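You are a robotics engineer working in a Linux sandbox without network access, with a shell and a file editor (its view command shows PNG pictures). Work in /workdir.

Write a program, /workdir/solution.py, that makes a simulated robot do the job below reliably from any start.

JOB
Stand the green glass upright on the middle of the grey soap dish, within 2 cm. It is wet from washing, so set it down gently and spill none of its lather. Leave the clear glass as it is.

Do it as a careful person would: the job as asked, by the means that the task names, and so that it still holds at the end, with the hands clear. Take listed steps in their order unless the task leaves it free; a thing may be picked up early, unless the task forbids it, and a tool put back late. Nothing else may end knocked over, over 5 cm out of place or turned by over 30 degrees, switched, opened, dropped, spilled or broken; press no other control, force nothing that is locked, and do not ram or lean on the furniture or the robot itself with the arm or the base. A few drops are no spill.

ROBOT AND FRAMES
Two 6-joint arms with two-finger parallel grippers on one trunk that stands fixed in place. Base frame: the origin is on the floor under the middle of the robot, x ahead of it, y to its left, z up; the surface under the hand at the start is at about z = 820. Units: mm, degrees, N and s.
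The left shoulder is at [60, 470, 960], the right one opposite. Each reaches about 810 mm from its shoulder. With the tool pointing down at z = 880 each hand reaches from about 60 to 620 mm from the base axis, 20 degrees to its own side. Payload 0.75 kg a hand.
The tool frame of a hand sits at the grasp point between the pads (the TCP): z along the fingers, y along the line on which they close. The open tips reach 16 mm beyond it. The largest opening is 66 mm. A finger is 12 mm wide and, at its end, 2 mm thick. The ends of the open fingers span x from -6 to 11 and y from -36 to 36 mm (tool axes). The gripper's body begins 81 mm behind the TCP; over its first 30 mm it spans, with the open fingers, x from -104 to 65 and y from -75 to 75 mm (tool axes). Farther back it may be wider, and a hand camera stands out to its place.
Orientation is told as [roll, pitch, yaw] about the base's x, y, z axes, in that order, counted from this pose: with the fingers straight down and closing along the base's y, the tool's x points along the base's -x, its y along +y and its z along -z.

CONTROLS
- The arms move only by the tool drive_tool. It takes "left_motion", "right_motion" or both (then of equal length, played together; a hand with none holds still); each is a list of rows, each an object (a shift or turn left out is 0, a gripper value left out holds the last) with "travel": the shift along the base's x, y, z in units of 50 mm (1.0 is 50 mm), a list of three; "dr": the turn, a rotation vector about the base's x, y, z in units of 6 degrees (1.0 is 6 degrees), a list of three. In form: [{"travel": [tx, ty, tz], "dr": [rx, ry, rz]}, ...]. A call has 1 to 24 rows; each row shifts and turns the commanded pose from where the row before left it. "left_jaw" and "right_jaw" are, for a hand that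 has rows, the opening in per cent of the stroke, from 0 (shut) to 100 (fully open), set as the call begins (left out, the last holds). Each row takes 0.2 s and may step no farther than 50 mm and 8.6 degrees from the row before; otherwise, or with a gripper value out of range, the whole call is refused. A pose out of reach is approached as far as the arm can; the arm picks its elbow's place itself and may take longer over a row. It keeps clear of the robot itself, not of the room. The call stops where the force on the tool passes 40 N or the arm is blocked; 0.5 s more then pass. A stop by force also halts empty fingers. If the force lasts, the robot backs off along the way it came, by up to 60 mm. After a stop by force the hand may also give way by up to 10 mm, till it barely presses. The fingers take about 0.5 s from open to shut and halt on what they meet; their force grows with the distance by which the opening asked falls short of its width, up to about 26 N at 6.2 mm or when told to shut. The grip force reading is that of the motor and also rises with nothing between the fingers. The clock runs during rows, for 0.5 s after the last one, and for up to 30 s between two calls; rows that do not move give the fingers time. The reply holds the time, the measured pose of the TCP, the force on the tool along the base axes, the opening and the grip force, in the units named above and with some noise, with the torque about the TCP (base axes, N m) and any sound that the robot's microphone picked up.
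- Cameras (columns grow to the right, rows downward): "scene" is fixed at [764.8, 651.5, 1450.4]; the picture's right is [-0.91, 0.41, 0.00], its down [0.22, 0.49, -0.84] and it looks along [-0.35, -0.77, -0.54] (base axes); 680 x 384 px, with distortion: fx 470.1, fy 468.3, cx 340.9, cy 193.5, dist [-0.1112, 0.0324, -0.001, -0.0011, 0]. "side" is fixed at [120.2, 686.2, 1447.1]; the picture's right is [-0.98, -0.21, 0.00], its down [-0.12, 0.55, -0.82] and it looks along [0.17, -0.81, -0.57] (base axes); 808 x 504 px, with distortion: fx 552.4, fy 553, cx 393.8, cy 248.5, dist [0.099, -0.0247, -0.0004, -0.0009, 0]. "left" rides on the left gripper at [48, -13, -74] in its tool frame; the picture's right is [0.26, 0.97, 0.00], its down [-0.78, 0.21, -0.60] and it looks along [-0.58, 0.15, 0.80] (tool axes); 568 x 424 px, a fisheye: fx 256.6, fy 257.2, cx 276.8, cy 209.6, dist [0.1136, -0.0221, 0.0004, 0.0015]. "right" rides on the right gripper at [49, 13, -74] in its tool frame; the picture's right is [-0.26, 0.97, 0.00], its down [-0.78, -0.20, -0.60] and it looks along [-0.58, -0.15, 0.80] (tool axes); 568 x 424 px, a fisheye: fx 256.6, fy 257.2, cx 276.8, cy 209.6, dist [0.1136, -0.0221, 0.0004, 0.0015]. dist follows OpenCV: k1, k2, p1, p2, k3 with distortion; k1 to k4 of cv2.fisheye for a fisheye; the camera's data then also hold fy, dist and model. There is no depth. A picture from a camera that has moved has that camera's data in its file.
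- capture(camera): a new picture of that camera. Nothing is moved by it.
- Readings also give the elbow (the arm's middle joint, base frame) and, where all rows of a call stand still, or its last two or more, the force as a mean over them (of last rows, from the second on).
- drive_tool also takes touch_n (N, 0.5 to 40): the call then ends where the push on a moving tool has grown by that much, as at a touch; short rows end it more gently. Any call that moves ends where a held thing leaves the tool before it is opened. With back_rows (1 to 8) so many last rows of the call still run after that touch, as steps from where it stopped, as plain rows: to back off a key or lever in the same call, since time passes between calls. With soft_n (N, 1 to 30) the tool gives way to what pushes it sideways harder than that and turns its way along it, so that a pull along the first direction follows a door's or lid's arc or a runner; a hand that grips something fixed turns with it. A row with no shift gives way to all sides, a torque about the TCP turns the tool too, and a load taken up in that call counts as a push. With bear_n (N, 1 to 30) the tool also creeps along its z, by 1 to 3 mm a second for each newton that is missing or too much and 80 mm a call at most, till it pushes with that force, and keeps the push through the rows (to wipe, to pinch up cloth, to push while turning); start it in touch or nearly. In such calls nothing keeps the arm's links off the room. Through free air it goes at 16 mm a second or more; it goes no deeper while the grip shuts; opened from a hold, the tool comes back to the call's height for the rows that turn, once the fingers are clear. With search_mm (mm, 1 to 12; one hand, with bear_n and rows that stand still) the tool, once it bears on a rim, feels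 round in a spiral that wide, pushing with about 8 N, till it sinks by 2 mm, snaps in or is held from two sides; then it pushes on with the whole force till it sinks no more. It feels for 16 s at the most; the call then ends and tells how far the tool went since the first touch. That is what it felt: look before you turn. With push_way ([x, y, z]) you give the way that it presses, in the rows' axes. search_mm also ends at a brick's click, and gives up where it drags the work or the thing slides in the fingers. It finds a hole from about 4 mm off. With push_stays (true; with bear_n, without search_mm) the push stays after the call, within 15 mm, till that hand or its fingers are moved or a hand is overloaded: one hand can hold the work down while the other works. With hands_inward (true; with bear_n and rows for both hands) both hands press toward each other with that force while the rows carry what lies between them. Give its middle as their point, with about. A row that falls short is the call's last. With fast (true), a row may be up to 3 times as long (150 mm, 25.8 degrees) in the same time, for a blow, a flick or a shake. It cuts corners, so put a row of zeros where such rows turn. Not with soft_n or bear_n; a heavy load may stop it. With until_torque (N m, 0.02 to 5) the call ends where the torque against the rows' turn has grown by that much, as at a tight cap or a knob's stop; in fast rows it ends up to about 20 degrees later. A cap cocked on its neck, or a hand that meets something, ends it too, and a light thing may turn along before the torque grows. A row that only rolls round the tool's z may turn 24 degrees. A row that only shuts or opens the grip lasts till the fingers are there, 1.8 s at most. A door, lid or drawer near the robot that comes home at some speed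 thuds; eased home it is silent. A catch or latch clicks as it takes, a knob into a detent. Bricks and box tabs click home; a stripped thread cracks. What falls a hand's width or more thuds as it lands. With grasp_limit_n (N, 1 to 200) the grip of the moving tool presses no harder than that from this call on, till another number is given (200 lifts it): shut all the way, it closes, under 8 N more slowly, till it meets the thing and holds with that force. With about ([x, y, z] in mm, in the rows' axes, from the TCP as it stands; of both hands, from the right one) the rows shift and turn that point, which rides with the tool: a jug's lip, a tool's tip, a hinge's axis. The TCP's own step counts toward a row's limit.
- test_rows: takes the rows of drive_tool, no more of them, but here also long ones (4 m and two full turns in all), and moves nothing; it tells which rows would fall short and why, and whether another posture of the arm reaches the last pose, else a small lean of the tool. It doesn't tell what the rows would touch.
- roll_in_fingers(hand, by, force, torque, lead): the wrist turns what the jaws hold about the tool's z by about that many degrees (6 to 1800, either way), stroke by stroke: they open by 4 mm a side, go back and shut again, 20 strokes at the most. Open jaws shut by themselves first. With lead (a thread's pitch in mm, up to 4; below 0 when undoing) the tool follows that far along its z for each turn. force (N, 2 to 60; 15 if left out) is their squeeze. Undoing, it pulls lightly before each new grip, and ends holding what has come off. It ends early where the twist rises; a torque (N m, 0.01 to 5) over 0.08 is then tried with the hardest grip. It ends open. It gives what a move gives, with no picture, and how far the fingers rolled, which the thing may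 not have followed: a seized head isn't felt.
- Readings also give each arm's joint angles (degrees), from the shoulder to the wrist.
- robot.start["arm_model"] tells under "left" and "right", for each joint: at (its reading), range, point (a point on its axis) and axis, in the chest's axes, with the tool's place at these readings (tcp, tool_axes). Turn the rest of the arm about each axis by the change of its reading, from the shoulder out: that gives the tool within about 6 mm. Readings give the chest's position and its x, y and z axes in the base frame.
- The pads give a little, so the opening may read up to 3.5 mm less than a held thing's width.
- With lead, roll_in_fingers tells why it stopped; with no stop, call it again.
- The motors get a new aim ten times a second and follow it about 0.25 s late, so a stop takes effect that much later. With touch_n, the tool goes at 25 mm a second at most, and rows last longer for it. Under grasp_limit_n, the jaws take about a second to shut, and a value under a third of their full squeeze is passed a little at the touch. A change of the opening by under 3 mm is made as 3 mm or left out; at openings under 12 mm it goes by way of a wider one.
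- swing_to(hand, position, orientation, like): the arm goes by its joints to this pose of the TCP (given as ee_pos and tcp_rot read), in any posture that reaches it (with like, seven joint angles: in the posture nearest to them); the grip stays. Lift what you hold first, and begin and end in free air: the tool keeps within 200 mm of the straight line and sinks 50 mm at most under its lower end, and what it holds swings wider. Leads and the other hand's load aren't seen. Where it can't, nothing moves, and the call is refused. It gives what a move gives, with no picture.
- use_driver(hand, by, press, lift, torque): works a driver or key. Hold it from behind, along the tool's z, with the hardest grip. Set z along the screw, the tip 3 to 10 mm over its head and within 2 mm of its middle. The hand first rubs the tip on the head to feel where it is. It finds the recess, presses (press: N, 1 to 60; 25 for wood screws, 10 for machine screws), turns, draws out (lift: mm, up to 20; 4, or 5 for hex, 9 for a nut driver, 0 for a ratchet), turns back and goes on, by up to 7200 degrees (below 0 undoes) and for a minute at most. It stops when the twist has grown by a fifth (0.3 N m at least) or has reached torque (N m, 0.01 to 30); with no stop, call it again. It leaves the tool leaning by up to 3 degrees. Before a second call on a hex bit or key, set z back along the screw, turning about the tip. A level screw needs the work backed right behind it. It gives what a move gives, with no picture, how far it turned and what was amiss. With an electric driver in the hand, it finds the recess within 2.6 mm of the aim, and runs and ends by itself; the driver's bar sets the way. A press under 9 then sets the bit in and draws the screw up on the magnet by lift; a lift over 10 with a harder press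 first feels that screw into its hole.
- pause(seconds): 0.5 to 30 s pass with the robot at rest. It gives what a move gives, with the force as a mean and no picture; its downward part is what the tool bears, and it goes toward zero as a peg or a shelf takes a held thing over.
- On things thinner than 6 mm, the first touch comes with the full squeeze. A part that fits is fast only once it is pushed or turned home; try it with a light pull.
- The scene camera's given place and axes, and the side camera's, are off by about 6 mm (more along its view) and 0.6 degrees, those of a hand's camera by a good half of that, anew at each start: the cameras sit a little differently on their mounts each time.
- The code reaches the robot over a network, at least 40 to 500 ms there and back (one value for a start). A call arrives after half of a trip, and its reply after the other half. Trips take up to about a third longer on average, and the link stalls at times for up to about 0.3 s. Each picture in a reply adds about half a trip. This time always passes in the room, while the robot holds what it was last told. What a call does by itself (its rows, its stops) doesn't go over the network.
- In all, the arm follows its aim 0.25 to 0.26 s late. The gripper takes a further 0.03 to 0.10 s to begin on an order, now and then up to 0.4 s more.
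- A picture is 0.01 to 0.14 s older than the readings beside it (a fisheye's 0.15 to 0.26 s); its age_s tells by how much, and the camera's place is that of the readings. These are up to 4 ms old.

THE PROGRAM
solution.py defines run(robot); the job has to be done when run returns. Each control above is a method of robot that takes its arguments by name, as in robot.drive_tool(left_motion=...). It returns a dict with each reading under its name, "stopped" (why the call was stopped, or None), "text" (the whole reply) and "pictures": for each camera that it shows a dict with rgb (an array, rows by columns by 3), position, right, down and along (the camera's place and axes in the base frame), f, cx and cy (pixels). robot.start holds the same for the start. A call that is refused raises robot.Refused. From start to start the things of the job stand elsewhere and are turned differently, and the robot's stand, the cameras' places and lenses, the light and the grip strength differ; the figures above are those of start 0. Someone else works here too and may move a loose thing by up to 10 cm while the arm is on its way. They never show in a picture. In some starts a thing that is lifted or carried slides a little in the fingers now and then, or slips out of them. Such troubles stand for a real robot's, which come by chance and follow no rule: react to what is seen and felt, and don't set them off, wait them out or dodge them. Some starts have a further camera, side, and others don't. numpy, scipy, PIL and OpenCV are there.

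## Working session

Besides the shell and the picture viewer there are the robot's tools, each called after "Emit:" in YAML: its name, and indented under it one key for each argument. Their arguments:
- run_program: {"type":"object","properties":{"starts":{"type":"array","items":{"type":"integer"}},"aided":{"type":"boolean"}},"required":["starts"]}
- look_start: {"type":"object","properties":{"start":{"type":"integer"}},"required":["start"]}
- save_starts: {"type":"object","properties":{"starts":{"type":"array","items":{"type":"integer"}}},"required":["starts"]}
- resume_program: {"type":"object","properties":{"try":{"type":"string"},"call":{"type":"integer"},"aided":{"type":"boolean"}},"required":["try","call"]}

Start 0 reads:
time_s: 0.0
left_ee_pos: [352.5, 39.9, 1032.3]
left_tcp_rot: [0.7, 0.4, -0.1]
left_contact_force: [0.3, -0.4, 0.2]
left_ft_torque: [-0.01, 0.02, 0.01]
left_gripper_width: 65.9
left_gripper_force: 0.1
left_joint angles: [55.8, 38.1, 0.0, 37.8, 0.0, 104.9, 55.7]
left_elbow: [190.0, 278.0, 1159.1]
right_ee_pos: [430.7, -321.3, 1057.2]
right_tcp_rot: [-0.2, 0.6, 0.0]
right_contact_force: [-0.1, 0.1, 1.0]
right_ft_torque: [-0.03, 0.04, -0.02]
right_gripper_width: 65.9
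right_gripper_force: 0.0
right_joint angles: [21.8, 8.2, 0.0, 80.2, 0.0, 92.3, 21.8]
right_elbow: [154.0, -431.9, 1248.1]
chest position: [0.0, -0.2, 960.1]
chest axes: [[1.0, 0.0, 0.0], [0.0, 1.0, 0.0], [0.0, 0.0, 1.0]]
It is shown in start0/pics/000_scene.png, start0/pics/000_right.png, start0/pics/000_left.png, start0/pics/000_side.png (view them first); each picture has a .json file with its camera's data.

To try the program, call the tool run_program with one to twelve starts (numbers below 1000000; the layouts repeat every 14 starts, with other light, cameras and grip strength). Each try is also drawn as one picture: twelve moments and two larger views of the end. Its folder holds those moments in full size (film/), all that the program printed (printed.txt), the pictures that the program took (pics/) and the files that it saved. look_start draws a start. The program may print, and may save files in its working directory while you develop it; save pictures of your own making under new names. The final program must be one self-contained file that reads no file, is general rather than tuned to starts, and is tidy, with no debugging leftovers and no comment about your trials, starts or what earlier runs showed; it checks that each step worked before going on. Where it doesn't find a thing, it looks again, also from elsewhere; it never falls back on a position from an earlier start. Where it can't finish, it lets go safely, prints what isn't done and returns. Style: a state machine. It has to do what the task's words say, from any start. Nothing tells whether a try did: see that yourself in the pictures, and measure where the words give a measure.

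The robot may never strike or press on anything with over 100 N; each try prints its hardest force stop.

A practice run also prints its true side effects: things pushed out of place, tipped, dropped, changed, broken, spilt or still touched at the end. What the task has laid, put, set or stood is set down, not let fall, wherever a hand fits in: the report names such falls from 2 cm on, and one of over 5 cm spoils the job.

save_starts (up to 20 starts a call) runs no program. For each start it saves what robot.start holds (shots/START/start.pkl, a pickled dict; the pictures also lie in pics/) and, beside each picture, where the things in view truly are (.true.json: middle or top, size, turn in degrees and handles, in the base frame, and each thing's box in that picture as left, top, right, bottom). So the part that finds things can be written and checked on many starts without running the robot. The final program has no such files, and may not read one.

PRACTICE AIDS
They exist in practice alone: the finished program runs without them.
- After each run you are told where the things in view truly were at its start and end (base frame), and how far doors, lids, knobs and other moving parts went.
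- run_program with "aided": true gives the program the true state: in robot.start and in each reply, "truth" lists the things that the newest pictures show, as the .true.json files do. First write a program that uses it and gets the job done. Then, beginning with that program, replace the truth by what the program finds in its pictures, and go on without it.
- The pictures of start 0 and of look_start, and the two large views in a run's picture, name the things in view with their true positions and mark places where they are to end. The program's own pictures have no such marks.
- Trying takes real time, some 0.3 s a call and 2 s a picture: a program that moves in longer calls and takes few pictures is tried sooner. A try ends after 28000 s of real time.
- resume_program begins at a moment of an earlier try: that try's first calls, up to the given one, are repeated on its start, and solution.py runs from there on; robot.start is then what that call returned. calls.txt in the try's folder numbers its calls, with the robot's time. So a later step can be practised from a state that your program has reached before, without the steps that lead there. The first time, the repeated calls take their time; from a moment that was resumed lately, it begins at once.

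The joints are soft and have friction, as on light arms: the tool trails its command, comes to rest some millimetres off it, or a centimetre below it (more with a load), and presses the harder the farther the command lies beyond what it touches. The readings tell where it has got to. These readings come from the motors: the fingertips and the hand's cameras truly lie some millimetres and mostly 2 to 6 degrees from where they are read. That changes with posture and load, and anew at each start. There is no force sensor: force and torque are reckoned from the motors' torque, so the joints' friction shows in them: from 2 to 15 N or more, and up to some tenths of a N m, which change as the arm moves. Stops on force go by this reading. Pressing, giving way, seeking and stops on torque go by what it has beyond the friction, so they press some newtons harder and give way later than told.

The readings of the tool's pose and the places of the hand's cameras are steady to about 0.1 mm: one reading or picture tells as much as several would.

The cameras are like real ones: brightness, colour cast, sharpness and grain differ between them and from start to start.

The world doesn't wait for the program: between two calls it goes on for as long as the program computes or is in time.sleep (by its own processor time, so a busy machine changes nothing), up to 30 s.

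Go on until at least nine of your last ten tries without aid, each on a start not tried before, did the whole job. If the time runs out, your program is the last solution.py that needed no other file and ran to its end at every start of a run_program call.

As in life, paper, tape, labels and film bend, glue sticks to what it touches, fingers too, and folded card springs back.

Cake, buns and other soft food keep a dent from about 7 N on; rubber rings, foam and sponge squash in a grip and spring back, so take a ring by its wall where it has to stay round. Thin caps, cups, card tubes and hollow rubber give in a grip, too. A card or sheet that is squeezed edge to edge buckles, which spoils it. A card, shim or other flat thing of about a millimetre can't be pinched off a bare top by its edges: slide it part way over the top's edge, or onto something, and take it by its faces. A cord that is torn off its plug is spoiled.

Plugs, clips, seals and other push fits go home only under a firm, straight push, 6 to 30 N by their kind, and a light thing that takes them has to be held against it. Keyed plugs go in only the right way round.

```bash
cd /workdir; ls -laR . | head -50; cat start0/pics/*.json; nproc; free -g; python3 -c "import cv2, numpy, scipy; print(cv2.__version__, numpy.__version__, scipy.__version__)"; pip list 2>/dev/null
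```

```text
.:
total 16
drwxr-xr-x  4 agent agent 4096 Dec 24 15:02 .
drwxr-xr-x 22 root  root  4096 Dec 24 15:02 ..
drwxr-xr-x  2 agent agent 4096 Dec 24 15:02 pics
drwxr-xr-x  3 agent agent 4096 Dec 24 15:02 start0

./pics:
total 8
drwxr-xr-x 2 agent agent 4096 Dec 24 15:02 .
drwxr-xr-x 4 agent agent 4096 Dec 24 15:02 ..

./start0:
total 12
drwxr-xr-x 3 agent agent 4096 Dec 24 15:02 .
drwxr-xr-x 4 agent agent 4096 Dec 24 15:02 ..
drwxr-xr-x 2 agent agent 4096 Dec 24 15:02 pics

./start0/pics:
total 1456
drwxr-xr-x 2 agent agent   4096 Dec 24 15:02 .
drwxr-xr-x 3 agent agent   4096 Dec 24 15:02 ..
-rw-r--r-- 1 agent agent    271 Jan  1  1970 000_left.json
-rw-r--r-- 1 agent agent 292541 Jan  1  1970 000_left.png
-rw-r--r-- 1 agent agent    273 Jan  1  1970 000_right.json
-rw-r--r-- 1 agent agent 298285 Jan  1  1970 000_right.png
-rw-r--r-- 1 agent agent    273 Jan  1  1970 000_scene.json
-rw-r--r-- 1 agent agent 292095 Jan  1  1970 000_scene.png
-rw-r--r-- 1 agent agent    274 Jan  1  1970 000_side.json
-rw-r--r-- 1 agent agent 577320 Jan  1  1970 000_side.png
{"position": [304.4, 26.8, 1106.9], "right": [-0.2547, 0.9669, 0.0147], "down": [0.7813, 0.1968, 0.5923], "along": [0.5699, 0.1623, -0.8056], "f": 256.6, "cx": 276.8, "cy": 209.6, "fy": 257.2, "dist": [0.1136, -0.0221, 0.0004, 0.0015], "model": "fisheye", "age_s": 0.195}{"position": [383.1, -308.5, 1131.8], "right": [0.255, 0.9669, -0.0064], "down": [0.7829, -0.2025, 0.5882], "along": [0.5674, -0.155, -0.8087], "f": 256.6, "cx": 276.8, "cy": 209.6, "fy": 257.2, "dist": [0.1136, -0.0221, 0.0004, 0.0015], "model": "fisheye", "age_s": 0.249}{"position": [764.8, 651.5, 1450.4], "right": [-0.9104, 0.4137, 0.0], "down": [0.222, 0.4887, -0.8437], "along": [-0.349, -0.7682, -0.5368], "f": 470.1, "cx": 340.9, "cy": 193.5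, "fy": 468.3, "dist": [-0.1112, 0.0324, -0.001, -0.0011, 0], "model": "radial", "age_s": 0.059}{"position": [120.2, 686.2, 1447.1], "right": [-0.9783, -0.2074, 0.0], "down": [-0.1174, 0.5535, -0.8245], "along": [0.171, -0.8066, -0.5658], "f": 552.4, "cx": 393.8, "cy": 248.5, "fy": 553.0, "dist": [0.099, -0.0247, -0.0004, -0.0009, 0], "model": "radial", "age_s": 0.09}2
               total        used        free      shared  buff/cache   available
Mem:               3           0           3           0           0           3
Swap:              0           0           0
4.12.0 2.3.5 1.16.1
```

View /workdir/start0/pics/000_scene.png

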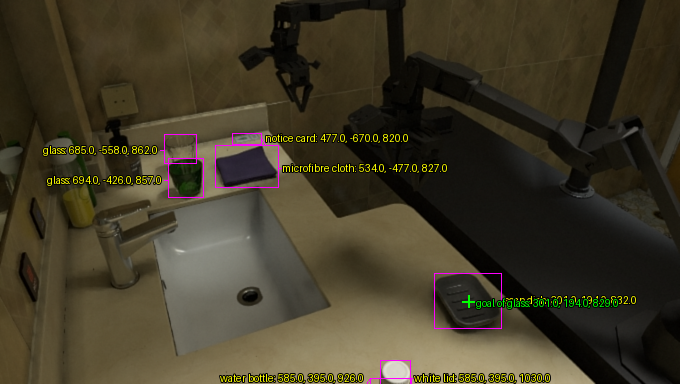

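View /workdir/start0/pics/000_right.png

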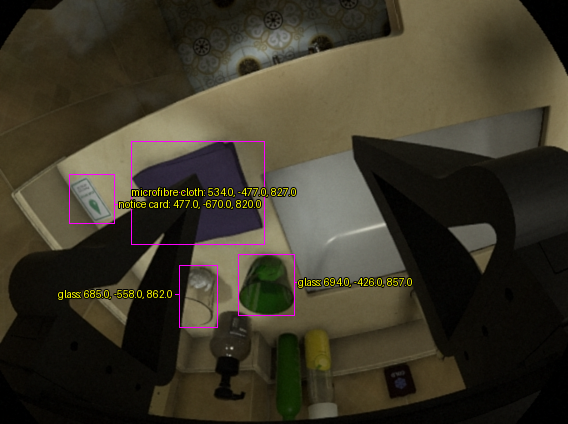

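View /workdir/start0/pics/000_left.png

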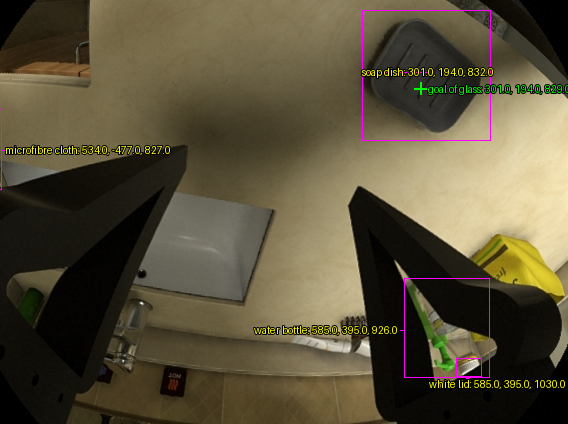

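View /workdir/start0/pics/000_side.png

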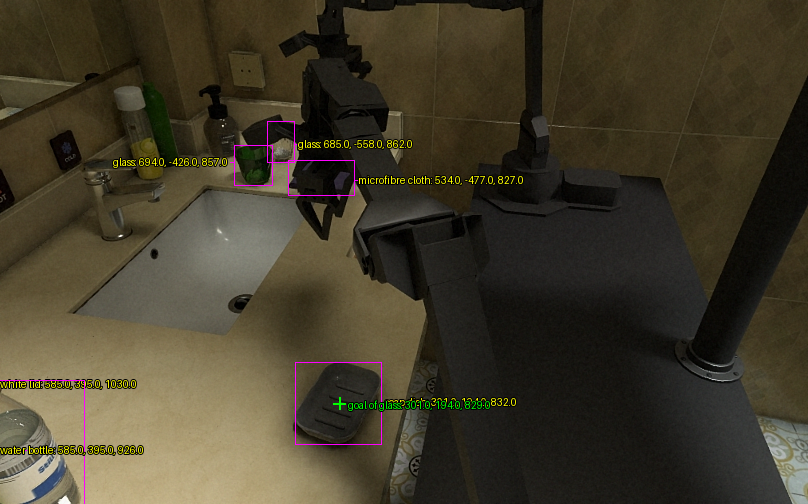

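Emit:
save_starts:
  starts: [0,1,2,3,4,5,6,7,8,9,10,11,12,13,14,15,16,17,18,19]

```text
shots/0: start.pkl, pics/000_scene.true.json, pics/000_right.true.json, pics/000_left.true.json, pics/000_side.true.json
shots/1: start.pkl, pics/000_scene.true.json, pics/000_right.true.json, pics/000_left.true.json, pics/000_side.true.json
shots/2: start.pkl, pics/000_scene.true.json, pics/000_right.true.json, pics/000_left.true.json, pics/000_side.true.json
shots/3: start.pkl, pics/000_scene.true.json, pics/000_right.true.json, pics/000_left.true.json, pics/000_side.true.json
shots/4: start.pkl, pics/000_scene.true.json, pics/000_right.true.json, pics/000_left.true.json, pics/000_side.true.json
shots/5: start.pkl, pics/000_scene.true.json, pics/000_right.true.json, pics/000_left.true.json, pics/000_side.true.json
shots/6: start.pkl, pics/000_scene.true.json, pics/000_right.true.json, pics/000_left.true.json, pics/000_side.true.json
shots/7: start.pkl, pics/000_scene.true.json, pics/000_right.true.json, pics/000_left.true.json, pics/000_side.true.json
shots/8: start.pkl, pics/000_scene.true.json, pics/000_right.true.json, pics/000_left.true.json, pics/000_side.true.json
shots/9: start.pkl, pics/000_scene.true.json, pics/000_right.true.json, pics/000_left.true.json, pics/000_side.true.json
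shots/10: start.pkl, pics/000_scene.true.json, pics/000_right.true.json, pics/000_left.true.json, pics/000_side.true.json
shots/11: start.pkl, pics/000_scene.true.json, pics/000_right.true.json, pics/000_left.true.json, pics/000_side.true.json
shots/12: start.pkl, pics/000_scene.true.json, pics/000_right.true.json, pics/000_left.true.json, pics/000_side.true.json
shots/13: start.pkl, pics/000_scene.true.json, pics/000_right.true.json, pics/000_left.true.json, pics/000_side.true.json
shots/14: start.pkl, pics/000_scene.true.json, pics/000_right.true.json, pics/000_left.true.json, pics/000_side.true.json
shots/15: start.pkl, pics/000_scene.true.json, pics/000_right.true.json, pics/000_left.true.json, pics/000_side.true.json
shots/16: start.pkl, pics/000_scene.true.json, pics/000_right.true.json, pics/000_left.true.json, pics/000_side.true.json
shots/17: start.pkl, pics/000_scene.true.json, pics/000_right.true.json, pics/000_left.true.json, pics/000_side.true.json
shots/18: start.pkl, pics/000_scene.true.json, pics/000_right.true.json, pics/000_left.true.json, pics/000_side.true.json
shots/19: start.pkl, pics/000_scene.true.json, pics/000_right.true.json, pics/000_left.true.json, pics/000_side.true.json
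```

```bash
cd /workdir; ls shots/0 shots/0/pics; cat shots/0/pics/000_scene.true.json; echo; python3 -c "
import pickle, numpy as np
d=pickle.load(open('shots/0/start.pkl','rb'))
for k,v in d.items():
    if k=='pictures':
        for c,p in v.items(): print(c,{a:(b.shape if a=='rgb' else b) for a,b in p.items()})
    else: print(k,':',v)
"
```

```text
shots/0:
pics
start.pkl

shots/0/pics:
000_left.json
000_left.png
000_left.true.json
000_right.json
000_right.png
000_right.true.json
000_scene.json
000_scene.png
000_scene.true.json
000_side.json
000_side.png
000_side.true.json
{"time_s": 0.0, "things": [{"name": "glass", "centre": [694.0, -426.0, 857.0], "size": [86.0, 84.0, 75.0], "yaw": -161.0, "tilt": 0, "foot_top_z": [820.0, 895.0], "box": [168, 158, 203, 197]}, {"name": "soap dish", "centre": [301.0, 194.0, 832.0], "size": [125.0, 90.0, 24.0], "yaw": -100.0, "tilt": 0, "foot_top_z": [820.0, 844.0], "box": [434, 273, 501, 328]}, {"name": "microfibre cloth", "centre": [534.0, -477.0, 827.0], "corners": [[606.0, -405.0, 823.0], [467.0, -398.0, 821.0], [463.0, -547.0, 838.0], [599.0, -551.0, 821.0]], "top_z": 847.0, "own_corners": [[467.0, -398.0, 821.0], [465.0, -411.0, 823.0], [461.0, -409.0, 827.0], [472.0, -401.0, 831.0]], "lies_open": 0.27, "box": [215, 145, 278, 187]}, {"name": "glass", "centre": [685.0, -558.0, 862.0], "size": [80.0, 78.0, 84.0], "yaw": -90.0, "tilt": 0, "foot_top_z": [820.0, 904.0], "box": [164, 134, 196, 163]}, {"name": "notice card", "centre": [477.0, -670.0, 820.0], "size": [50.0, 82.0, 1.0], "yaw": -90.0, "tilt": 0, "foot_top_z": [820.0, 821.0], "box": [232, 133, 261, 144]}, {"name": "white lid", "centre": [585.0, 395.0, 1030.0], "size": [32.0, 32.0, 13.0], "yaw": -60.0, "tilt": 0, "foot_top_z": [1023.0, 1036.0], "box": [380, 360, 410, 391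]}, {"name": "water bottle", "centre": [585.0, 395.0, 926.0], "size": [64.0, 64.0, 213.0], "yaw": -60.0, "tilt": 0, "foot_top_z": [820.0, 1033.0], "box": [370, 378, 411, 397]}]}
stopped : None
text : time_s: 0.0
left_ee_pos: [352.5, 39.9, 1032.3]
left_tcp_rot: [0.7, 0.4, -0.1]
left_contact_force: [0.3, -0.4, 0.2]
left_ft_torque: [-0.01, 0.02, 0.01]
left_gripper_width: 65.9
left_gripper_force: 0.1
left_joint angles: [55.8, 38.1, 0.0, 37.8, 0.0, 104.9, 55.7]
left_elbow: [190.0, 278.0, 1159.1]
right_ee_pos: [430.7, -321.3, 1057.2]
right_tcp_rot: [-0.2, 0.6, 0.0]
right_contact_force: [-0.1, 0.1, 1.0]
right_ft_torque: [-0.03, 0.04, -0.02]
right_gripper_width: 65.9
right_gripper_force: 0.0
right_joint angles: [21.8, 8.2, 0.0, 80.2, 0.0, 92.3, 21.8]
right_elbow: [154.0, -431.9, 1248.1]
chest position: [0.0, -0.2, 960.1]
chest axes: [[1.0, 0.0, 0.0], [0.0, 1.0, 0.0], [0.0, 0.0, 1.0]]
time_s : 0.0
left_ee_pos : [352.5, 39.9, 1032.3]
left_tcp_rot : [0.7, 0.4, -0.1]
left_contact_force : [0.3, -0.4, 0.2]
left_ft_torque : [-0.01, 0.02, 0.01]
left_gripper_width : 65.9
left_gripper_force : 0.1
left_joint angles : [55.8, 38.1, 0.0, 37.8, 0.0, 104.9, 55.7]
left_elbow : [190.0, 278.0, 1159.1]
right_ee_pos : [430.7, -321.3, 1057.2]
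right_tcp_rot : [-0.2, 0.6, 0.0]
right_contact_force : [-0.1, 0.1, 1.0]
right_ft_torque : [-0.03, 0.04, -0.02]
right_gripper_width : 65.9
right_gripper_force : 0.0
right_joint angles : [21.8, 8.2, 0.0, 80.2, 0.0, 92.3, 21.8]
right_elbow : [154.0, -431.9, 1248.1]
chest position : [0.0, -0.2, 960.1]
chest axes : [[1.0, 0.0, 0.0], [0.0, 1.0, 0.0], [0.0, 0.0, 1.0]]
scene {'position': array([ 764.8,  651.5, 1450.4]), 'right': array([-0.9104,  0.4137,  0.    ]), 'down': array([ 0.222 ,  0.4887, -0.8437]), 'along': array([-0.349 , -0.7682, -0.5368]), 'f': 470.1, 'cx': 340.9, 'cy': 193.5, 'fy': 468.3, 'dist': array([-0.1112,  0.0324, -0.001 , -0.0011,  0.    ]), 'model': 'radial', 'age_s': 0.059, 'rgb': (384, 680, 3)}
right {'position': array([ 383.1, -308.5, 1131.8]), 'right': array([ 0.255 ,  0.9669, -0.0064]), 'down': array([ 0.7829, -0.2025,  0.5882]), 'along': array([ 0.5674, -0.155 , -0.8087]), 'f': 256.6, 'cx': 276.8, 'cy': 209.6, 'fy': 257.2, 'dist': array([ 0.1136, -0.0221,  0.0004,  0.0015]), 'model': 'fisheye', 'age_s': 0.249, 'rgb': (424, 568, 3)}
left {'position': array([ 304.4,   26.8, 1106.9]), 'right': array([-0.2547,  0.9669,  0.0147]), 'down': array([0.7813, 0.1968, 0.5923]), 'along': array([ 0.5699,  0.1623, -0.8056]), 'f': 256.6, 'cx': 276.8, 'cy': 209.6, 'fy': 257.2, 'dist': array([ 0.1136, -0.0221,  0.0004,  0.0015]), 'model': 'fisheye', 'age_s': 0.195, 'rgb': (424, 568, 3)}
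side {'position': array([ 120.2,  686.2, 1447.1]), 'right': array([-0.9783, -0.2074,  0.    ]), 'down': array([-0.1174,  0.5535, -0.8245]), 'along': array([ 0.171 , -0.8066, -0.5658]), 'f': 552.4, 'cx': 393.8, 'cy': 248.5, 'fy': 553.0, 'dist': array([ 0.099 , -0.0247, -0.0004, -0.0009,  0.    ]), 'model': 'radial', 'age_s': 0.09, 'rgb': (504, 808, 3)}
arm_model : {'left': {'at': [55.79, 38.11, 0.0, 37.84, 0.0, 104.9, 55.67], 'range': [[-175.0, 175.0], [-104.0, 70.0], [0.0, 0.0], [2.0, 178.0], [-175.0, 175.0], [-105.0, 126.0], [-175.0, 175.0]], 'point': [[60.0, 470.0, -48.1], [60.0, 470.0, 0.0], [60.0, 470.0, 0.0], [190.5, 278.1, 199.3], [299.6, 117.7, 247.8], [354.1, 37.5, 272.1], [353.2, 38.8, 167.4]], 'axis': [[0.0, 0.0, -1.0], [0.8269, 0.5623, 0.0], [0.0, 0.0, 0.0], [0.8269, 0.5623, 0.0], [-0.5455, 0.8022, -0.2428], [0.8269, 0.5623, 0.0001], [0.0083, -0.0123, 0.9999]], 'slides': [False, False, False, False, False, False, False], 'tcp': [352.5, 39.9, 72.4], 'tool_axes': [[-1.0, 0.0012, 0.0076], [0.0013, 0.9999, 0.0123], [-0.0075, 0.0123, -0.9999]]}, 'right': {'at': [21.85, 8.21, 0.0, 80.16, 0.03, 92.31, 21.75], 'range': [[-175.0, 175.0], [-104.0, 70.0], [0.0, 0.0], [2.0, 178.0], [-175.0, 175.0], [-105.0, 126.0], [-175.0, 175.0]], 'point': [[60.0, -470.0, -48.0], [60.0, -470.0, 0.0], [60.0, -470.0, 0.0], [154.5, -432.1, 288.4], [340.0, -357.7, 294.1], [432.8, -320.5, 297.0], [431.6, -320.9, 192.2]], 'axis': [[0.0, 0.0, 1.0], [-0.3721, 0.9282, 0.0], [0.0, 0.0, 0.0], [-0.3721, 0.9282, 0.0], [0.9278, 0.372, 0.0285], [-0.3721, 0.9282, 0.0005], [-0.0112, -0.0039, -0.9999]], 'slides': [False, False, False, False, False, False, False], 'tcp': [430.7, -321.3, 97.2], 'tool_axes': [[-0.9999, -0.0009, 0.0104], [-0.0009, 1.0, -0.0039], [-0.0104, -0.0039, -0.9999]]}}
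```

```bash
cd /workdir; python3 -c "
import json,glob,pickle
for s in range(20):
    d=pickle.load(open(f'shots/{s}/start.pkl','rb'))
    print('==',s, list(d['pictures']), d['left_ee_pos'], d['right_ee_pos'], d['chest position'])
    seen={}
    for f in glob.glob(f'shots/{s}/pics/*.true.json'):
        t=json.load(open(f))
        for o in (t if isinstance(t,list) else t.get('things',t)):
            seen[json.dumps({k:v for k,v in o.items() if k!='box'})]=1
    for k in seen: print('   ',k)
" | head -150
```

```text
== 0 ['scene', 'right', 'left', 'side'] [352.5, 39.9, 1032.3] [430.7, -321.3, 1057.2] [0.0, -0.2, 960.1]
    {"name": "glass", "centre": [694.0, -426.0, 857.0], "size": [86.0, 84.0, 75.0], "yaw": -161.0, "tilt": 0, "foot_top_z": [820.0, 895.0]}
    {"name": "soap dish", "centre": [301.0, 194.0, 832.0], "size": [125.0, 90.0, 24.0], "yaw": -100.0, "tilt": 0, "foot_top_z": [820.0, 844.0]}
    {"name": "microfibre cloth", "centre": [534.0, -477.0, 827.0], "corners": [[606.0, -405.0, 823.0], [467.0, -398.0, 821.0], [463.0, -547.0, 838.0], [599.0, -551.0, 821.0]], "top_z": 847.0, "own_corners": [[467.0, -398.0, 821.0], [465.0, -411.0, 823.0], [461.0, -409.0, 827.0], [472.0, -401.0, 831.0]], "lies_open": 0.27}
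    {"name": "glass", "centre": [685.0, -558.0, 862.0], "size": [80.0, 78.0, 84.0], "yaw": -90.0, "tilt": 0, "foot_top_z": [820.0, 904.0]}
    {"name": "notice card", "centre": [477.0, -670.0, 820.0], "size": [50.0, 82.0, 1.0], "yaw": -90.0, "tilt": 0, "foot_top_z": [820.0, 821.0]}
    {"name": "white lid", "centre": [585.0, 395.0, 1030.0], "size": [32.0, 32.0, 13.0], "yaw": -60.0, "tilt": 0, "foot_top_z": [1023.0, 1036.0]}
    {"name": "water bottle", "centre": [585.0, 395.0, 926.0], "size": [64.0, 64.0, 213.0], "yaw": -60.0, "tilt": 0, "foot_top_z": [820.0, 1033.0]}
== 1 ['scene', 'right', 'left', 'side'] [344.2, 83.7, 999.1] [350.4, -229.0, 1068.8] [-0.0, -0.1, 960.1]
    {"name": "glass", "centre": [686.0, -400.0, 857.0], "size": [86.0, 84.0, 75.0], "yaw": 21.0, "tilt": 0, "foot_top_z": [820.0, 895.0]}
    {"name": "soap dish", "centre": [320.0, 156.0, 832.0], "size": [125.0, 90.0, 24.0], "yaw": 82.0, "tilt": 0, "foot_top_z": [820.0, 844.0]}
    {"name": "microfibre cloth", "centre": [534.0, -427.0, 827.0], "corners": [[606.0, -355.0, 823.0], [467.0, -348.0, 821.0], [463.0, -497.0, 838.0], [599.0, -501.0, 821.0]], "top_z": 847.0, "own_corners": [[467.0, -348.0, 821.0], [465.0, -361.0, 823.0], [461.0, -359.0, 827.0], [472.0, -351.0, 831.0]], "lies_open": 0.27}
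    {"name": "white lid", "centre": [585.0, 445.0, 1030.0], "size": [32.0, 32.0, 13.0], "yaw": -60.0, "tilt": 0, "foot_top_z": [1023.0, 1036.0]}
    {"name": "water bottle", "centre": [585.0, 445.0, 926.0], "size": [64.0, 64.0, 213.0], "yaw": -60.0, "tilt": 0, "foot_top_z": [820.0, 1033.0]}
== 2 ['scene', 'right', 'left', 'side'] [289.0, 27.1, 1053.1] [374.9, -350.6, 1087.6] [-0.0, -0.1, 960.0]
    {"name": "glass", "centre": [704.0, -426.0, 857.0], "size": [86.0, 84.0, 75.0], "yaw": -179.0, "tilt": 0, "foot_top_z": [820.0, 895.0]}
    {"name": "soap dish", "centre": [402.0, 137.0, 832.0], "size": [125.0, 90.0, 24.0], "yaw": 97.0, "tilt": 0, "foot_top_z": [820.0, 844.0]}
    {"name": "microfibre cloth", "centre": [534.0, -427.0, 827.0], "corners": [[606.0, -355.0, 823.0], [467.0, -348.0, 821.0], [463.0, -497.0, 838.0], [599.0, -501.0, 821.0]], "top_z": 847.0, "own_corners": [[467.0, -348.0, 821.0], [465.0, -361.0, 823.0], [461.0, -359.0, 827.0], [472.0, -351.0, 831.0]], "lies_open": 0.27}
    {"name": "notice card", "centre": [477.0, -620.0, 820.0], "size": [50.0, 82.0, 1.0], "yaw": -90.0, "tilt": 0, "foot_top_z": [820.0, 821.0]}
    {"name": "glass", "centre": [685.0, -533.0, 862.0], "size": [80.0, 78.0, 84.0], "yaw": -90.0, "tilt": 0, "foot_top_z": [820.0, 904.0]}
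== 3 ['scene', 'right', 'left', 'side'] [343.9, 85.0, 1020.9] [378.4, -242.4, 1048.9] [0.0, 0.1, 960.0]
    {"name": "glass", "centre": [710.0, -373.0, 857.0], "size": [86.0, 84.0, 75.0], "yaw": 57.0, "tilt": 0, "foot_top_z": [820.0, 895.0]}
    {"name": "soap dish", "centre": [340.0, 200.0, 832.0], "size": [125.0, 90.0, 24.0], "yaw": 180.0, "tilt": 0, "foot_top_z": [820.0, 844.0]}
    {"name": "microfibre cloth", "centre": [534.0, -427.0, 827.0], "corners": [[606.0, -355.0, 823.0], [467.0, -348.0, 821.0], [463.0, -497.0, 838.0], [599.0, -501.0, 821.0]], "top_z": 847.0, "own_corners": [[467.0, -348.0, 821.0], [465.0, -361.0, 823.0], [461.0, -359.0, 827.0], [472.0, -351.0, 831.0]], "lies_open": 0.27}
    {"name": "white lid", "centre": [585.0, 445.0, 1030.0], "size": [32.0, 32.0, 13.0], "yaw": -60.0, "tilt": 0, "foot_top_z": [1023.0, 1036.0]}
    {"name": "water bottle", "centre": [585.0, 445.0, 926.0], "size": [64.0, 64.0, 213.0], "yaw": -60.0, "tilt": 0, "foot_top_z": [820.0, 1033.0]}
== 4 ['scene', 'right', 'left', 'side'] [351.5, 42.4, 1025.6] [354.0, -223.9, 1073.7] [-0.2, -0.2, 960.0]
    {"name": "glass", "centre": [682.0, -403.0, 857.0], "size": [86.0, 84.0, 75.0], "yaw": 62.0, "tilt": 0, "foot_top_z": [820.0, 895.0]}
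    {"name": "soap dish", "centre": [322.0, 171.0, 832.0], "size": [125.0, 90.0, 24.0], "yaw": 70.0, "tilt": 0, "foot_top_z": [820.0, 844.0]}
    {"name": "microfibre cloth", "centre": [534.0, -427.0, 827.0], "corners": [[606.0, -355.0, 823.0], [467.0, -348.0, 821.0], [463.0, -497.0, 838.0], [599.0, -501.0, 821.0]], "top_z": 847.0, "own_corners": [[467.0, -348.0, 821.0], [465.0, -361.0, 823.0], [461.0, -359.0, 827.0], [472.0, -351.0, 831.0]], "lies_open": 0.27}
== 5 ['scene', 'right', 'left', 'side'] [351.6, 44.3, 997.5] [302.6, -183.7, 1078.8] [-0.0, -0.1, 959.9]
    {"name": "glass", "centre": [671.0, -386.0, 857.0], "size": [86.0, 84.0, 75.0], "yaw": 28.0, "tilt": 0, "foot_top_z": [820.0, 895.0]}
    {"name": "soap dish", "centre": [324.0, 156.0, 832.0], "size": [125.0, 90.0, 24.0], "yaw": 178.0, "tilt": 0, "foot_top_z": [820.0, 844.0]}
    {"name": "microfibre cloth", "centre": [534.0, -427.0, 827.0], "corners": [[606.0, -355.0, 823.0], [467.0, -348.0, 821.0], [462.0, -497.0, 838.0], [599.0, -501.0, 821.0]], "top_z": 847.0, "own_corners": [[467.0, -348.0, 821.0], [465.0, -361.0, 823.0], [461.0, -359.0, 827.0], [472.0, -351.0, 831.0]], "lies_open": 0.27}
== 6 ['scene', 'right', 'left', 'side'] [342.8, 87.1, 998.6] [309.2, -173.3, 1060.7] [-0.0, 0.0, 960.0]
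    {"name": "glass", "centre": [786.0, -393.0, 857.0], "size": [86.0, 84.0, 75.0], "yaw": -138.0, "tilt": 0, "foot_top_z": [820.0, 895.0]}
    {"name": "soap dish", "centre": [422.0, 159.0, 832.0], "size": [125.0, 90.0, 24.0], "yaw": -126.0, "tilt": 0, "foot_top_z": [820.0, 844.0]}
    {"name": "microfibre cloth", "centre": [534.0, -427.0, 827.0], "corners": [[606.0, -355.0, 823.0], [467.0, -348.0, 821.0], [462.0, -497.0, 838.0], [599.0, -501.0, 821.0]], "top_z": 847.0, "own_corners": [[467.0, -348.0, 821.0], [465.0, -361.0, 823.0], [461.0, -359.0, 827.0], [472.0, -351.0, 831.0]], "lies_open": 0.27}
    {"name": "white lid", "centre": [585.0, 445.0, 1030.0], "size": [32.0, 32.0, 13.0], "yaw": -60.0, "tilt": 0, "foot_top_z": [1023.0, 1036.0]}
    {"name": "water bottle", "centre": [585.0, 445.0, 926.0], "size": [64.0, 64.0, 213.0], "yaw": -60.0, "tilt": 0, "foot_top_z": [820.0, 1033.0]}
== 7 ['scene', 'right', 'left', 'side'] [280.9, 73.8, 1079.7] [361.2, -211.8, 1029.2] [0.1, -0.0, 960.1]
    {"name": "glass", "centre": [734.0, -397.0, 857.0], "size": [86.0, 84.0, 75.0], "yaw": -80.0, "tilt": 0, "foot_top_z": [820.0, 895.0]}
    {"name": "soap dish", "centre": [423.0, 261.0, 832.0], "size": [125.0, 90.0, 24.0], "yaw": -18.0, "tilt": 0, "foot_top_z": [820.0, 844.0]}
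    {"name": "microfibre cloth", "centre": [584.0, -427.0, 827.0], "corners": [[656.0, -355.0, 823.0], [517.0, -348.0, 821.0], [513.0, -497.0, 838.0], [649.0, -501.0, 821.0]], "top_z": 847.0, "own_corners": [[517.0, -348.0, 821.0], [515.0, -361.0, 823.0], [511.0, -359.0, 827.0], [522.0, -351.0, 831.0]], "lies_open": 0.27}
== 8 ['scene', 'right', 'left', 'side'] [348.7, 61.5, 998.6] [344.0, -238.2, 1044.1] [0.1, 0.1, 960.1]
    {"name": "glass", "centre": [673.0, -403.0, 857.0], "size": [86.0, 84.0, 75.0], "yaw": 102.0, "tilt": 0, "foot_top_z": [820.0, 895.0]}
    {"name": "soap dish", "centre": [327.0, 234.0, 832.0], "size": [125.0, 90.0, 24.0], "yaw": 24.0, "tilt": 0, "foot_top_z": [820.0, 844.0]}
    {"name": "microfibre cloth", "centre": [534.0, -427.0, 827.0], "corners": [[606.0, -355.0, 823.0], [467.0, -348.0, 821.0], [462.0, -497.0, 838.0], [599.0, -501.0, 821.0]], "top_z": 847.0, "own_corners": [[467.0, -348.0, 821.0], [465.0, -361.0, 823.0], [461.0, -359.0, 827.0], [472.0, -351.0, 831.0]], "lies_open": 0.27}
== 9 ['scene', 'right', 'left', 'side'] [349.6, 53.8, 997.9] [316.5, -158.0, 1030.1] [0.0, 0.0, 960.1]
    {"name": "glass", "centre": [761.0, -399.0, 857.0], "size": [86.0, 84.0, 75.0], "yaw": 164.0, "tilt": 0, "foot_top_z": [820.0, 895.0]}
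    {"name": "soap dish", "centre": [424.0, 213.0, 832.0], "size": [125.0, 90.0, 24.0], "yaw": 16.0, "tilt": 0, "foot_top_z": [820.0, 844.0]}
    {"name": "microfibre cloth", "centre": [584.0, -427.0, 827.0], "corners": [[656.0, -355.0, 823.0], [517.0, -348.0, 821.0], [513.0, -497.0, 838.0], [649.0, -501.0, 821.0]], "top_z": 847.0, "own_corners": [[517.0, -348.0, 821.0], [515.0, -361.0, 823.0], [511.0, -359.0, 827.0], [522.0, -351.0, 831.0]], "lies_open": 0.27}
== 10 ['scene', 'right', 'left', 'side'] [341.6, 94.0, 1034.5] [308.4, -175.4, 1079.0] [-0.0, 0.1, 960.0]
    {"name": "glass", "centre": [690.0, -383.0, 857.0], "size": [86.0, 84.0, 75.0], "yaw": -103.0, "tilt": 0, "foot_top_z": [820.0, 895.0]}
    {"name": "soap dish", "centre": [338.0, 235.0, 832.0], "size": [125.0, 90.0, 24.0], "yaw": -33.0, "tilt": 0, "foot_top_z": [820.0, 844.0]}
    {"name": "microfibre cloth", "centre": [534.0, -427.0, 827.0], "corners": [[606.0, -355.0, 823.0], [467.0, -348.0, 821.0], [462.0, -497.0, 838.0], [599.0, -501.0, 821.0]], "top_z": 847.0, "own_corners": [[467.0, -348.0, 821.0], [465.0, -361.0, 823.0], [461.0, -359.0, 827.0], [472.0, -351.0, 831.0]], "lies_open": 0.27}
    {"name": "water bottle", "centre": [585.0, 445.0, 926.0], "size": [64.0, 64.0, 213.0], "yaw": -60.0, "tilt": 0, "foot_top_z": [820.0, 1033.0]}
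== 11 ['scene', 'right', 'left', 'side'] [349.9, 53.3, 998.2] [353.6, -223.2, 1066.3] [-0.1, 0.1, 959.9]
    {"name": "glass", "centre": [731.0, -375.0, 857.0], "size": [86.0, 84.0, 75.0], "yaw": -164.0, "tilt": 0, "foot_top_z": [820.0, 895.0]}
    {"name": "soap dish", "centre": [305.0, 147.0, 832.0], "size": [125.0, 90.0, 24.0], "yaw": 67.0, "tilt": 0, "foot_top_z": [820.0, 844.0]}
    {"name": "microfibre cloth", "centre": [534.0, -427.0, 827.0], "corners": [[606.0, -355.0, 823.0], [467.0, -348.0, 821.0], [463.0, -497.0, 838.0], [599.0, -501.0, 821.0]], "top_z": 847.0, "own_corners": [[467.0, -348.0, 821.0], [465.0, -361.0, 823.0], [461.0, -359.0, 827.0], [472.0, -351.0, 831.0]], "lies_open": 0.27}
== 12 ['scene', 'right', 'left', 'side'] [288.4, 33.6, 1050.3] [348.4, -231.9, 1037.1] [-0.0, -0.1, 960.0]
    {"name": "glass", "centre": [667.0, -365.0, 857.0], "size": [86.0, 84.0, 75.0], "yaw": -92.0, "tilt": 0, "foot_top_z": [820.0, 895.0]}
    {"name": "soap dish", "centre": [297.0, 150.0, 832.0], "size": [125.0, 90.0, 24.0], "yaw": -27.0, "tilt": 0, "foot_top_z": [820.0, 844.0]}
    {"name": "microfibre cloth", "centre": [534.0, -427.0, 827.0], "corners": [[606.0, -355.0, 823.0], [467.0, -348.0, 821.0], [462.0, -497.0, 838.0], [599.0, -501.0, 821.0]], "top_z": 847.0, "own_corners": [[467.0, -348.0, 821.0], [465.0, -361.0, 823.0], [461.0, -359.0, 827.0], [472.0, -351.0, 831.0]], "lies_open": 0.27}
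== 13 ['scene', 'right', 'left', 'side'] [341.7, 93.0, 1025.5] [311.9, -168.0, 1085.3] [0.0, -0.1, 959.9]
    {"name": "glass", "centre": [761.0, -395.0, 857.0], "size": [86.0, 84.0, 75.0], "yaw": -89.0, "tilt": 0, "foot_top_z": [820.0, 895.0]}
    {"name": "soap dish", "centre": [367.0, 212.0, 832.0], "size": [125.0, 90.0, 24.0], "yaw": 107.0, "tilt": 0, "foot_top_z": [820.0, 844.0]}
    {"name": "white lid", "centre": [585.0, 445.0, 1030.0], "size": [32.0, 32.0, 13.0], "yaw": -60.0, "tilt": 0, "foot_top_z": [1023.0, 1036.0]}
    {"name": "microfibre cloth", "centre": [534.0, -427.0, 827.0], "corners": [[606.0, -355.0, 823.0], [467.0, -348.0, 821.0], [462.0, -497.0, 838.0], [599.0, -501.0, 821.0]], "top_z": 847.0, "own_corners": [[467.0, -348.0, 821.0], [465.0, -361.0, 823.0], [461.0, -359.0, 827.0], [472.0, -351.0, 831.0]], "lies_open": 0.27}
    {"name": "water bottle", "centre": [585.0, 445.0, 926.0], "size": [64.0, 64.0, 213.0], "yaw": -60.0, "tilt": 0, "foot_top_z": [820.0, 1033.0]}
== 14 ['scene', 'right', 'left', 'side'] [283.2, 65.3, 1051.8] [367.2, -328.8, 1119.7] [-0.1, 0.0, 960.0]
    {"name": "glass", "centre": [694.0, -426.0, 857.0], "size": [86.0, 84.0, 75.0], "yaw": -161.0, "tilt": 0, "foot_top_z": [820.0, 895.0]}
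    {"name": "soap dish", "centre": [301.0, 194.0, 832.0], "size": [125.0, 90.0, 24.0], "yaw": -100.0, "tilt": 0, "foot_top_z": [820.0, 844.0]}
    {"name": "microfibre cloth", "centre": [534.0, -477.0, 827.0], "corners": [[606.0, -405.0, 823.0], [467.0, -398.0, 821.0], [463.0, -547.0, 838.0], [599.0, -551.0, 821.0]], "top_z": 847.0, "own_corners": [[467.0, -398.0, 821.0], [465.0, -411.0, 823.0], [461.0, -409.0, 827.0], [472.0, -401.0, 831.0]], "lies_open": 0.27}
    {"name": "white lid", "centre": [585.0, 395.0, 1030.0], "size": [32.0, 32.0, 13.0], "yaw": -60.0, "tilt": 0, "foot_top_z": [1023.0, 1036.0]}
== 15 ['scene', 'right', 'left', 'side'] [281.4, 71.0, 1045.9] [416.5, -294.6, 1044.4] [-0.0, 0.1, 960.1]
    {"name": "glass", "centre": [686.0, -400.0, 857.0], "size": [86.0, 84.0, 75.0], "yaw": 21.0, "tilt": 0, "foot_top_z": [820.0, 895.0]}
    {"name": "soap dish", "centre": [320.0, 156.0, 832.0], "size": [125.0, 90.0, 24.0], "yaw": 82.0, "tilt": 0, "foot_top_z": [820.0, 844.0]}
    {"name": "microfibre cloth", "centre": [534.0, -427.0, 827.0], "corners": [[606.0, -355.0, 823.0], [467.0, -348.0, 821.0], [462.0, -497.0, 838.0], [599.0, -501.0, 821.0]], "top_z": 847.0, "own_corners": [[467.0, -348.0, 821.0], [465.0, -361.0, 823.0], [461.0, -359.0, 827.0], [472.0, -351.0, 831.0]], "lies_open": 0.27}
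    {"name": "glass", "centre": [685.0, -512.0, 862.0], "size": [80.0, 78.0, 84.0], "yaw": -90.0, "tilt": 0, "foot_top_z": [820.0, 904.0]}
    {"name": "notice card", "centre": [477.0, -620.0, 820.0], "size": [50.0, 82.0, 1.0], "yaw": -90.0, "tilt": 0, "foot_top_z": [820.0, 821.0]}
== 16 ['scene', 'right', 'left', 'side'] [353.2, 26.1, 997.7] [352.5, -225.1, 1067.5] [-0.2, -0.0, 959.9]
    {"name": "glass", "centre": [704.0, -426.0, 857.0], "size": [86.0, 84.0, 75.0], "yaw": -179.0, "tilt": 0, "foot_top_z": [820.0, 895.0]}
    {"name": "soap dish", "centre": [402.0, 137.0, 832.0], "size": [125.0, 90.0, 24.0], "yaw": 97.0, "tilt": 0, "foot_top_z": [820.0, 844.0]}
    {"name": "microfibre cloth", "centre": [534.0, -427.0, 827.0], "corners": [[606.0, -355.0, 823.0], [467.0, -348.0, 821.0], [462.0, -497.0, 838.0], [599.0, -501.0, 821.0]], "top_z": 847.0, "own_corners": [[467.0, -348.0, 821.0], [465.0, -361.0, 823.0], [461.0, -359.0, 827.0], [472.0, -351.0, 831.0]], "lies_open": 0.27}
    {"name": "drain stopper", "centre": [628.0, -98.0, 669.0], "handles": [[628.0, -98.0, 683.0]], "moves": "turns", "axis": [1.0, 0.0, 0.0], "pivot": [628.0, -98.0, 669.0], "now": 90.0, "shut_open": [0.0, 90.0]}
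== 17 ['scene', 'right', 'left', 'side'] [345.6, 76.9, 1019.1] [329.5, -257.8, 1110.0] [-0.1, -0.2, 960.1]
    {"name": "glass", "centre": [710.0, -373.0, 857.0], "size": [86.0, 84.0, 75.0], "yaw": 57.0, "tilt": 0, "foot_top_z": [820.0, 895.0]}
    {"name": "soap dish", "centre": [340.0, 200.0, 832.0], "size": [125.0, 90.0, 24.0], "yaw": 180.0, "tilt": 0, "foot_top_z": [820.0, 844.0]}
    {"name": "microfibre cloth", "centre": [534.0, -427.0, 827.0], "corners": [[606.0, -355.0, 823.0], [467.0, -348.0, 821.0], [462.0, -497.0, 838.0], [599.0, -501.0, 821.0]], "top_z": 847.0, "own_corners": [[467.0, -348.0, 821.0], [465.0, -361.0, 823.0], [461.0, -359.0, 827.0], [472.0, -351.0, 831.0]], "lies_open": 0.27}
    {"name": "white lid", "centre": [585.0, 445.0, 1030.0], "size": [32.0, 32.0, 13.0], "yaw": -60.0, "tilt": 0, "foot_top_z": [1023.0, 1036.0]}
== 18 ['scene', 'right', 'left', 'side'] [349.6, 56.7, 1030.7] [325.0, -263.8, 1053.3] [-0.1, -0.2, 960.0]
    {"name": "glass", "centre": [682.0, -403.0, 857.0], "size": [86.0, 84.0, 75.0], "yaw": 62.0, "tilt": 0, "foot_top_z": [820.0, 895.0]}
    {"name": "soap dish", "centre": [322.0, 171.0, 832.0], "size": [125.0, 90.0, 24.0], "yaw": 70.0, "tilt": 0, "foot_top_z": [820.0, 844.0]}
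    {"name": "microfibre cloth", "centre": [534.0, -427.0, 827.0], "corners": [[606.0, -355.0, 823.0], [467.0, -348.0, 821.0], [462.0, -497.0, 838.0], [599.0, -501.0, 821.0]], "top_z": 847.0, "own_corners": [[467.0, -348.0, 821.0], [465.0, -361.0, 823.0], [461.0, -359.0, 827.0], [472.0, -351.0, 831.0]], "lies_open": 0.27}
== 19 ['scene', 'right', 'left', 'side'] [281.7, 70.7, 1053.8] [386.4, -299.5, 1047.1] [0.0, -0.0, 960.0]
    {"name": "glass", "centre": [671.0, -386.0, 857.0], "size": [86.0, 84.0, 75.0], "yaw": 28.0, "tilt": 0, "foot_top_z": [820.0, 895.0]}
    {"name": "soap dish", "centre": [324.0, 156.0, 832.0], "size": [125.0, 90.0, 24.0], "yaw": 178.0, "tilt": 0, "foot_top_z": [820.0, 844.0]}
    {"name": "microfibre cloth", "centre": [534.0, -427.0, 827.0], "corners": [[606.0, -355.0, 823.0], [467.0, -348.0, 821.0], [462.0, -497.0, 838.0], [599.0, -501.0, 821.0]], "top_z": 847.0, "own_corners": [[467.0, -348.0, 821.0], [465.0, -361.0, 823.0], [461.0, -359.0, 827.0], [472.0, -351.0, 831.0]], "lies_open": 0.27}
    {"name": "notice card", "centre": [477.0, -620.0, 820.0], "size": [50.0, 82.0, 1.0], "yaw": -90.0, "tilt": 0, "foot_top_z": [820.0, 821.0]}
    {"name": "glass", "centre": [685.0, -509.0, 862.0], "size": [80.0, 78.0, 84.0], "yaw": -90.0, "tilt": 0, "foot_top_z": [820.0, 904.0]}
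```

```bash
cd /workdir; mkdir -p work; cat > work/mont.py <<'E'
import pickle, numpy as np, cv2, sys
def load(s): return pickle.load(open(f'/workdir/shots/{s}/start.pkl','rb'))
def mont(ims, cols, path):
    h=max(i.shape[0] for i in ims); w=max(i.shape[1] for i in ims)
    rows=(len(ims)+cols-1)//cols
    M=np.zeros((rows*h,cols*w,3),np.uint8)
    for k,i in enumerate(ims):
        M[(k//cols)*h:(k//cols)*h+i.shape[0],(k%cols)*w:(k%cols)*w+i.shape[1]]=i
    cv2.imwrite(path,M[:,:,::-1])
E
python3 -c "
import sys; sys.path.insert(0,'work')
from mont import *
for cam in ['scene','right','left','side']:
    ims=[]
    for s in range(1,10):
        im=load(s)['pictures'][cam]['rgb'].copy()
        cv2.putText(im,str(s),(5,20),0,0.7,(255,255,0),2)
        ims.append(im)
    mont(ims,3,f'work/m_{cam}.png')
"
```

```text
(no output)
```

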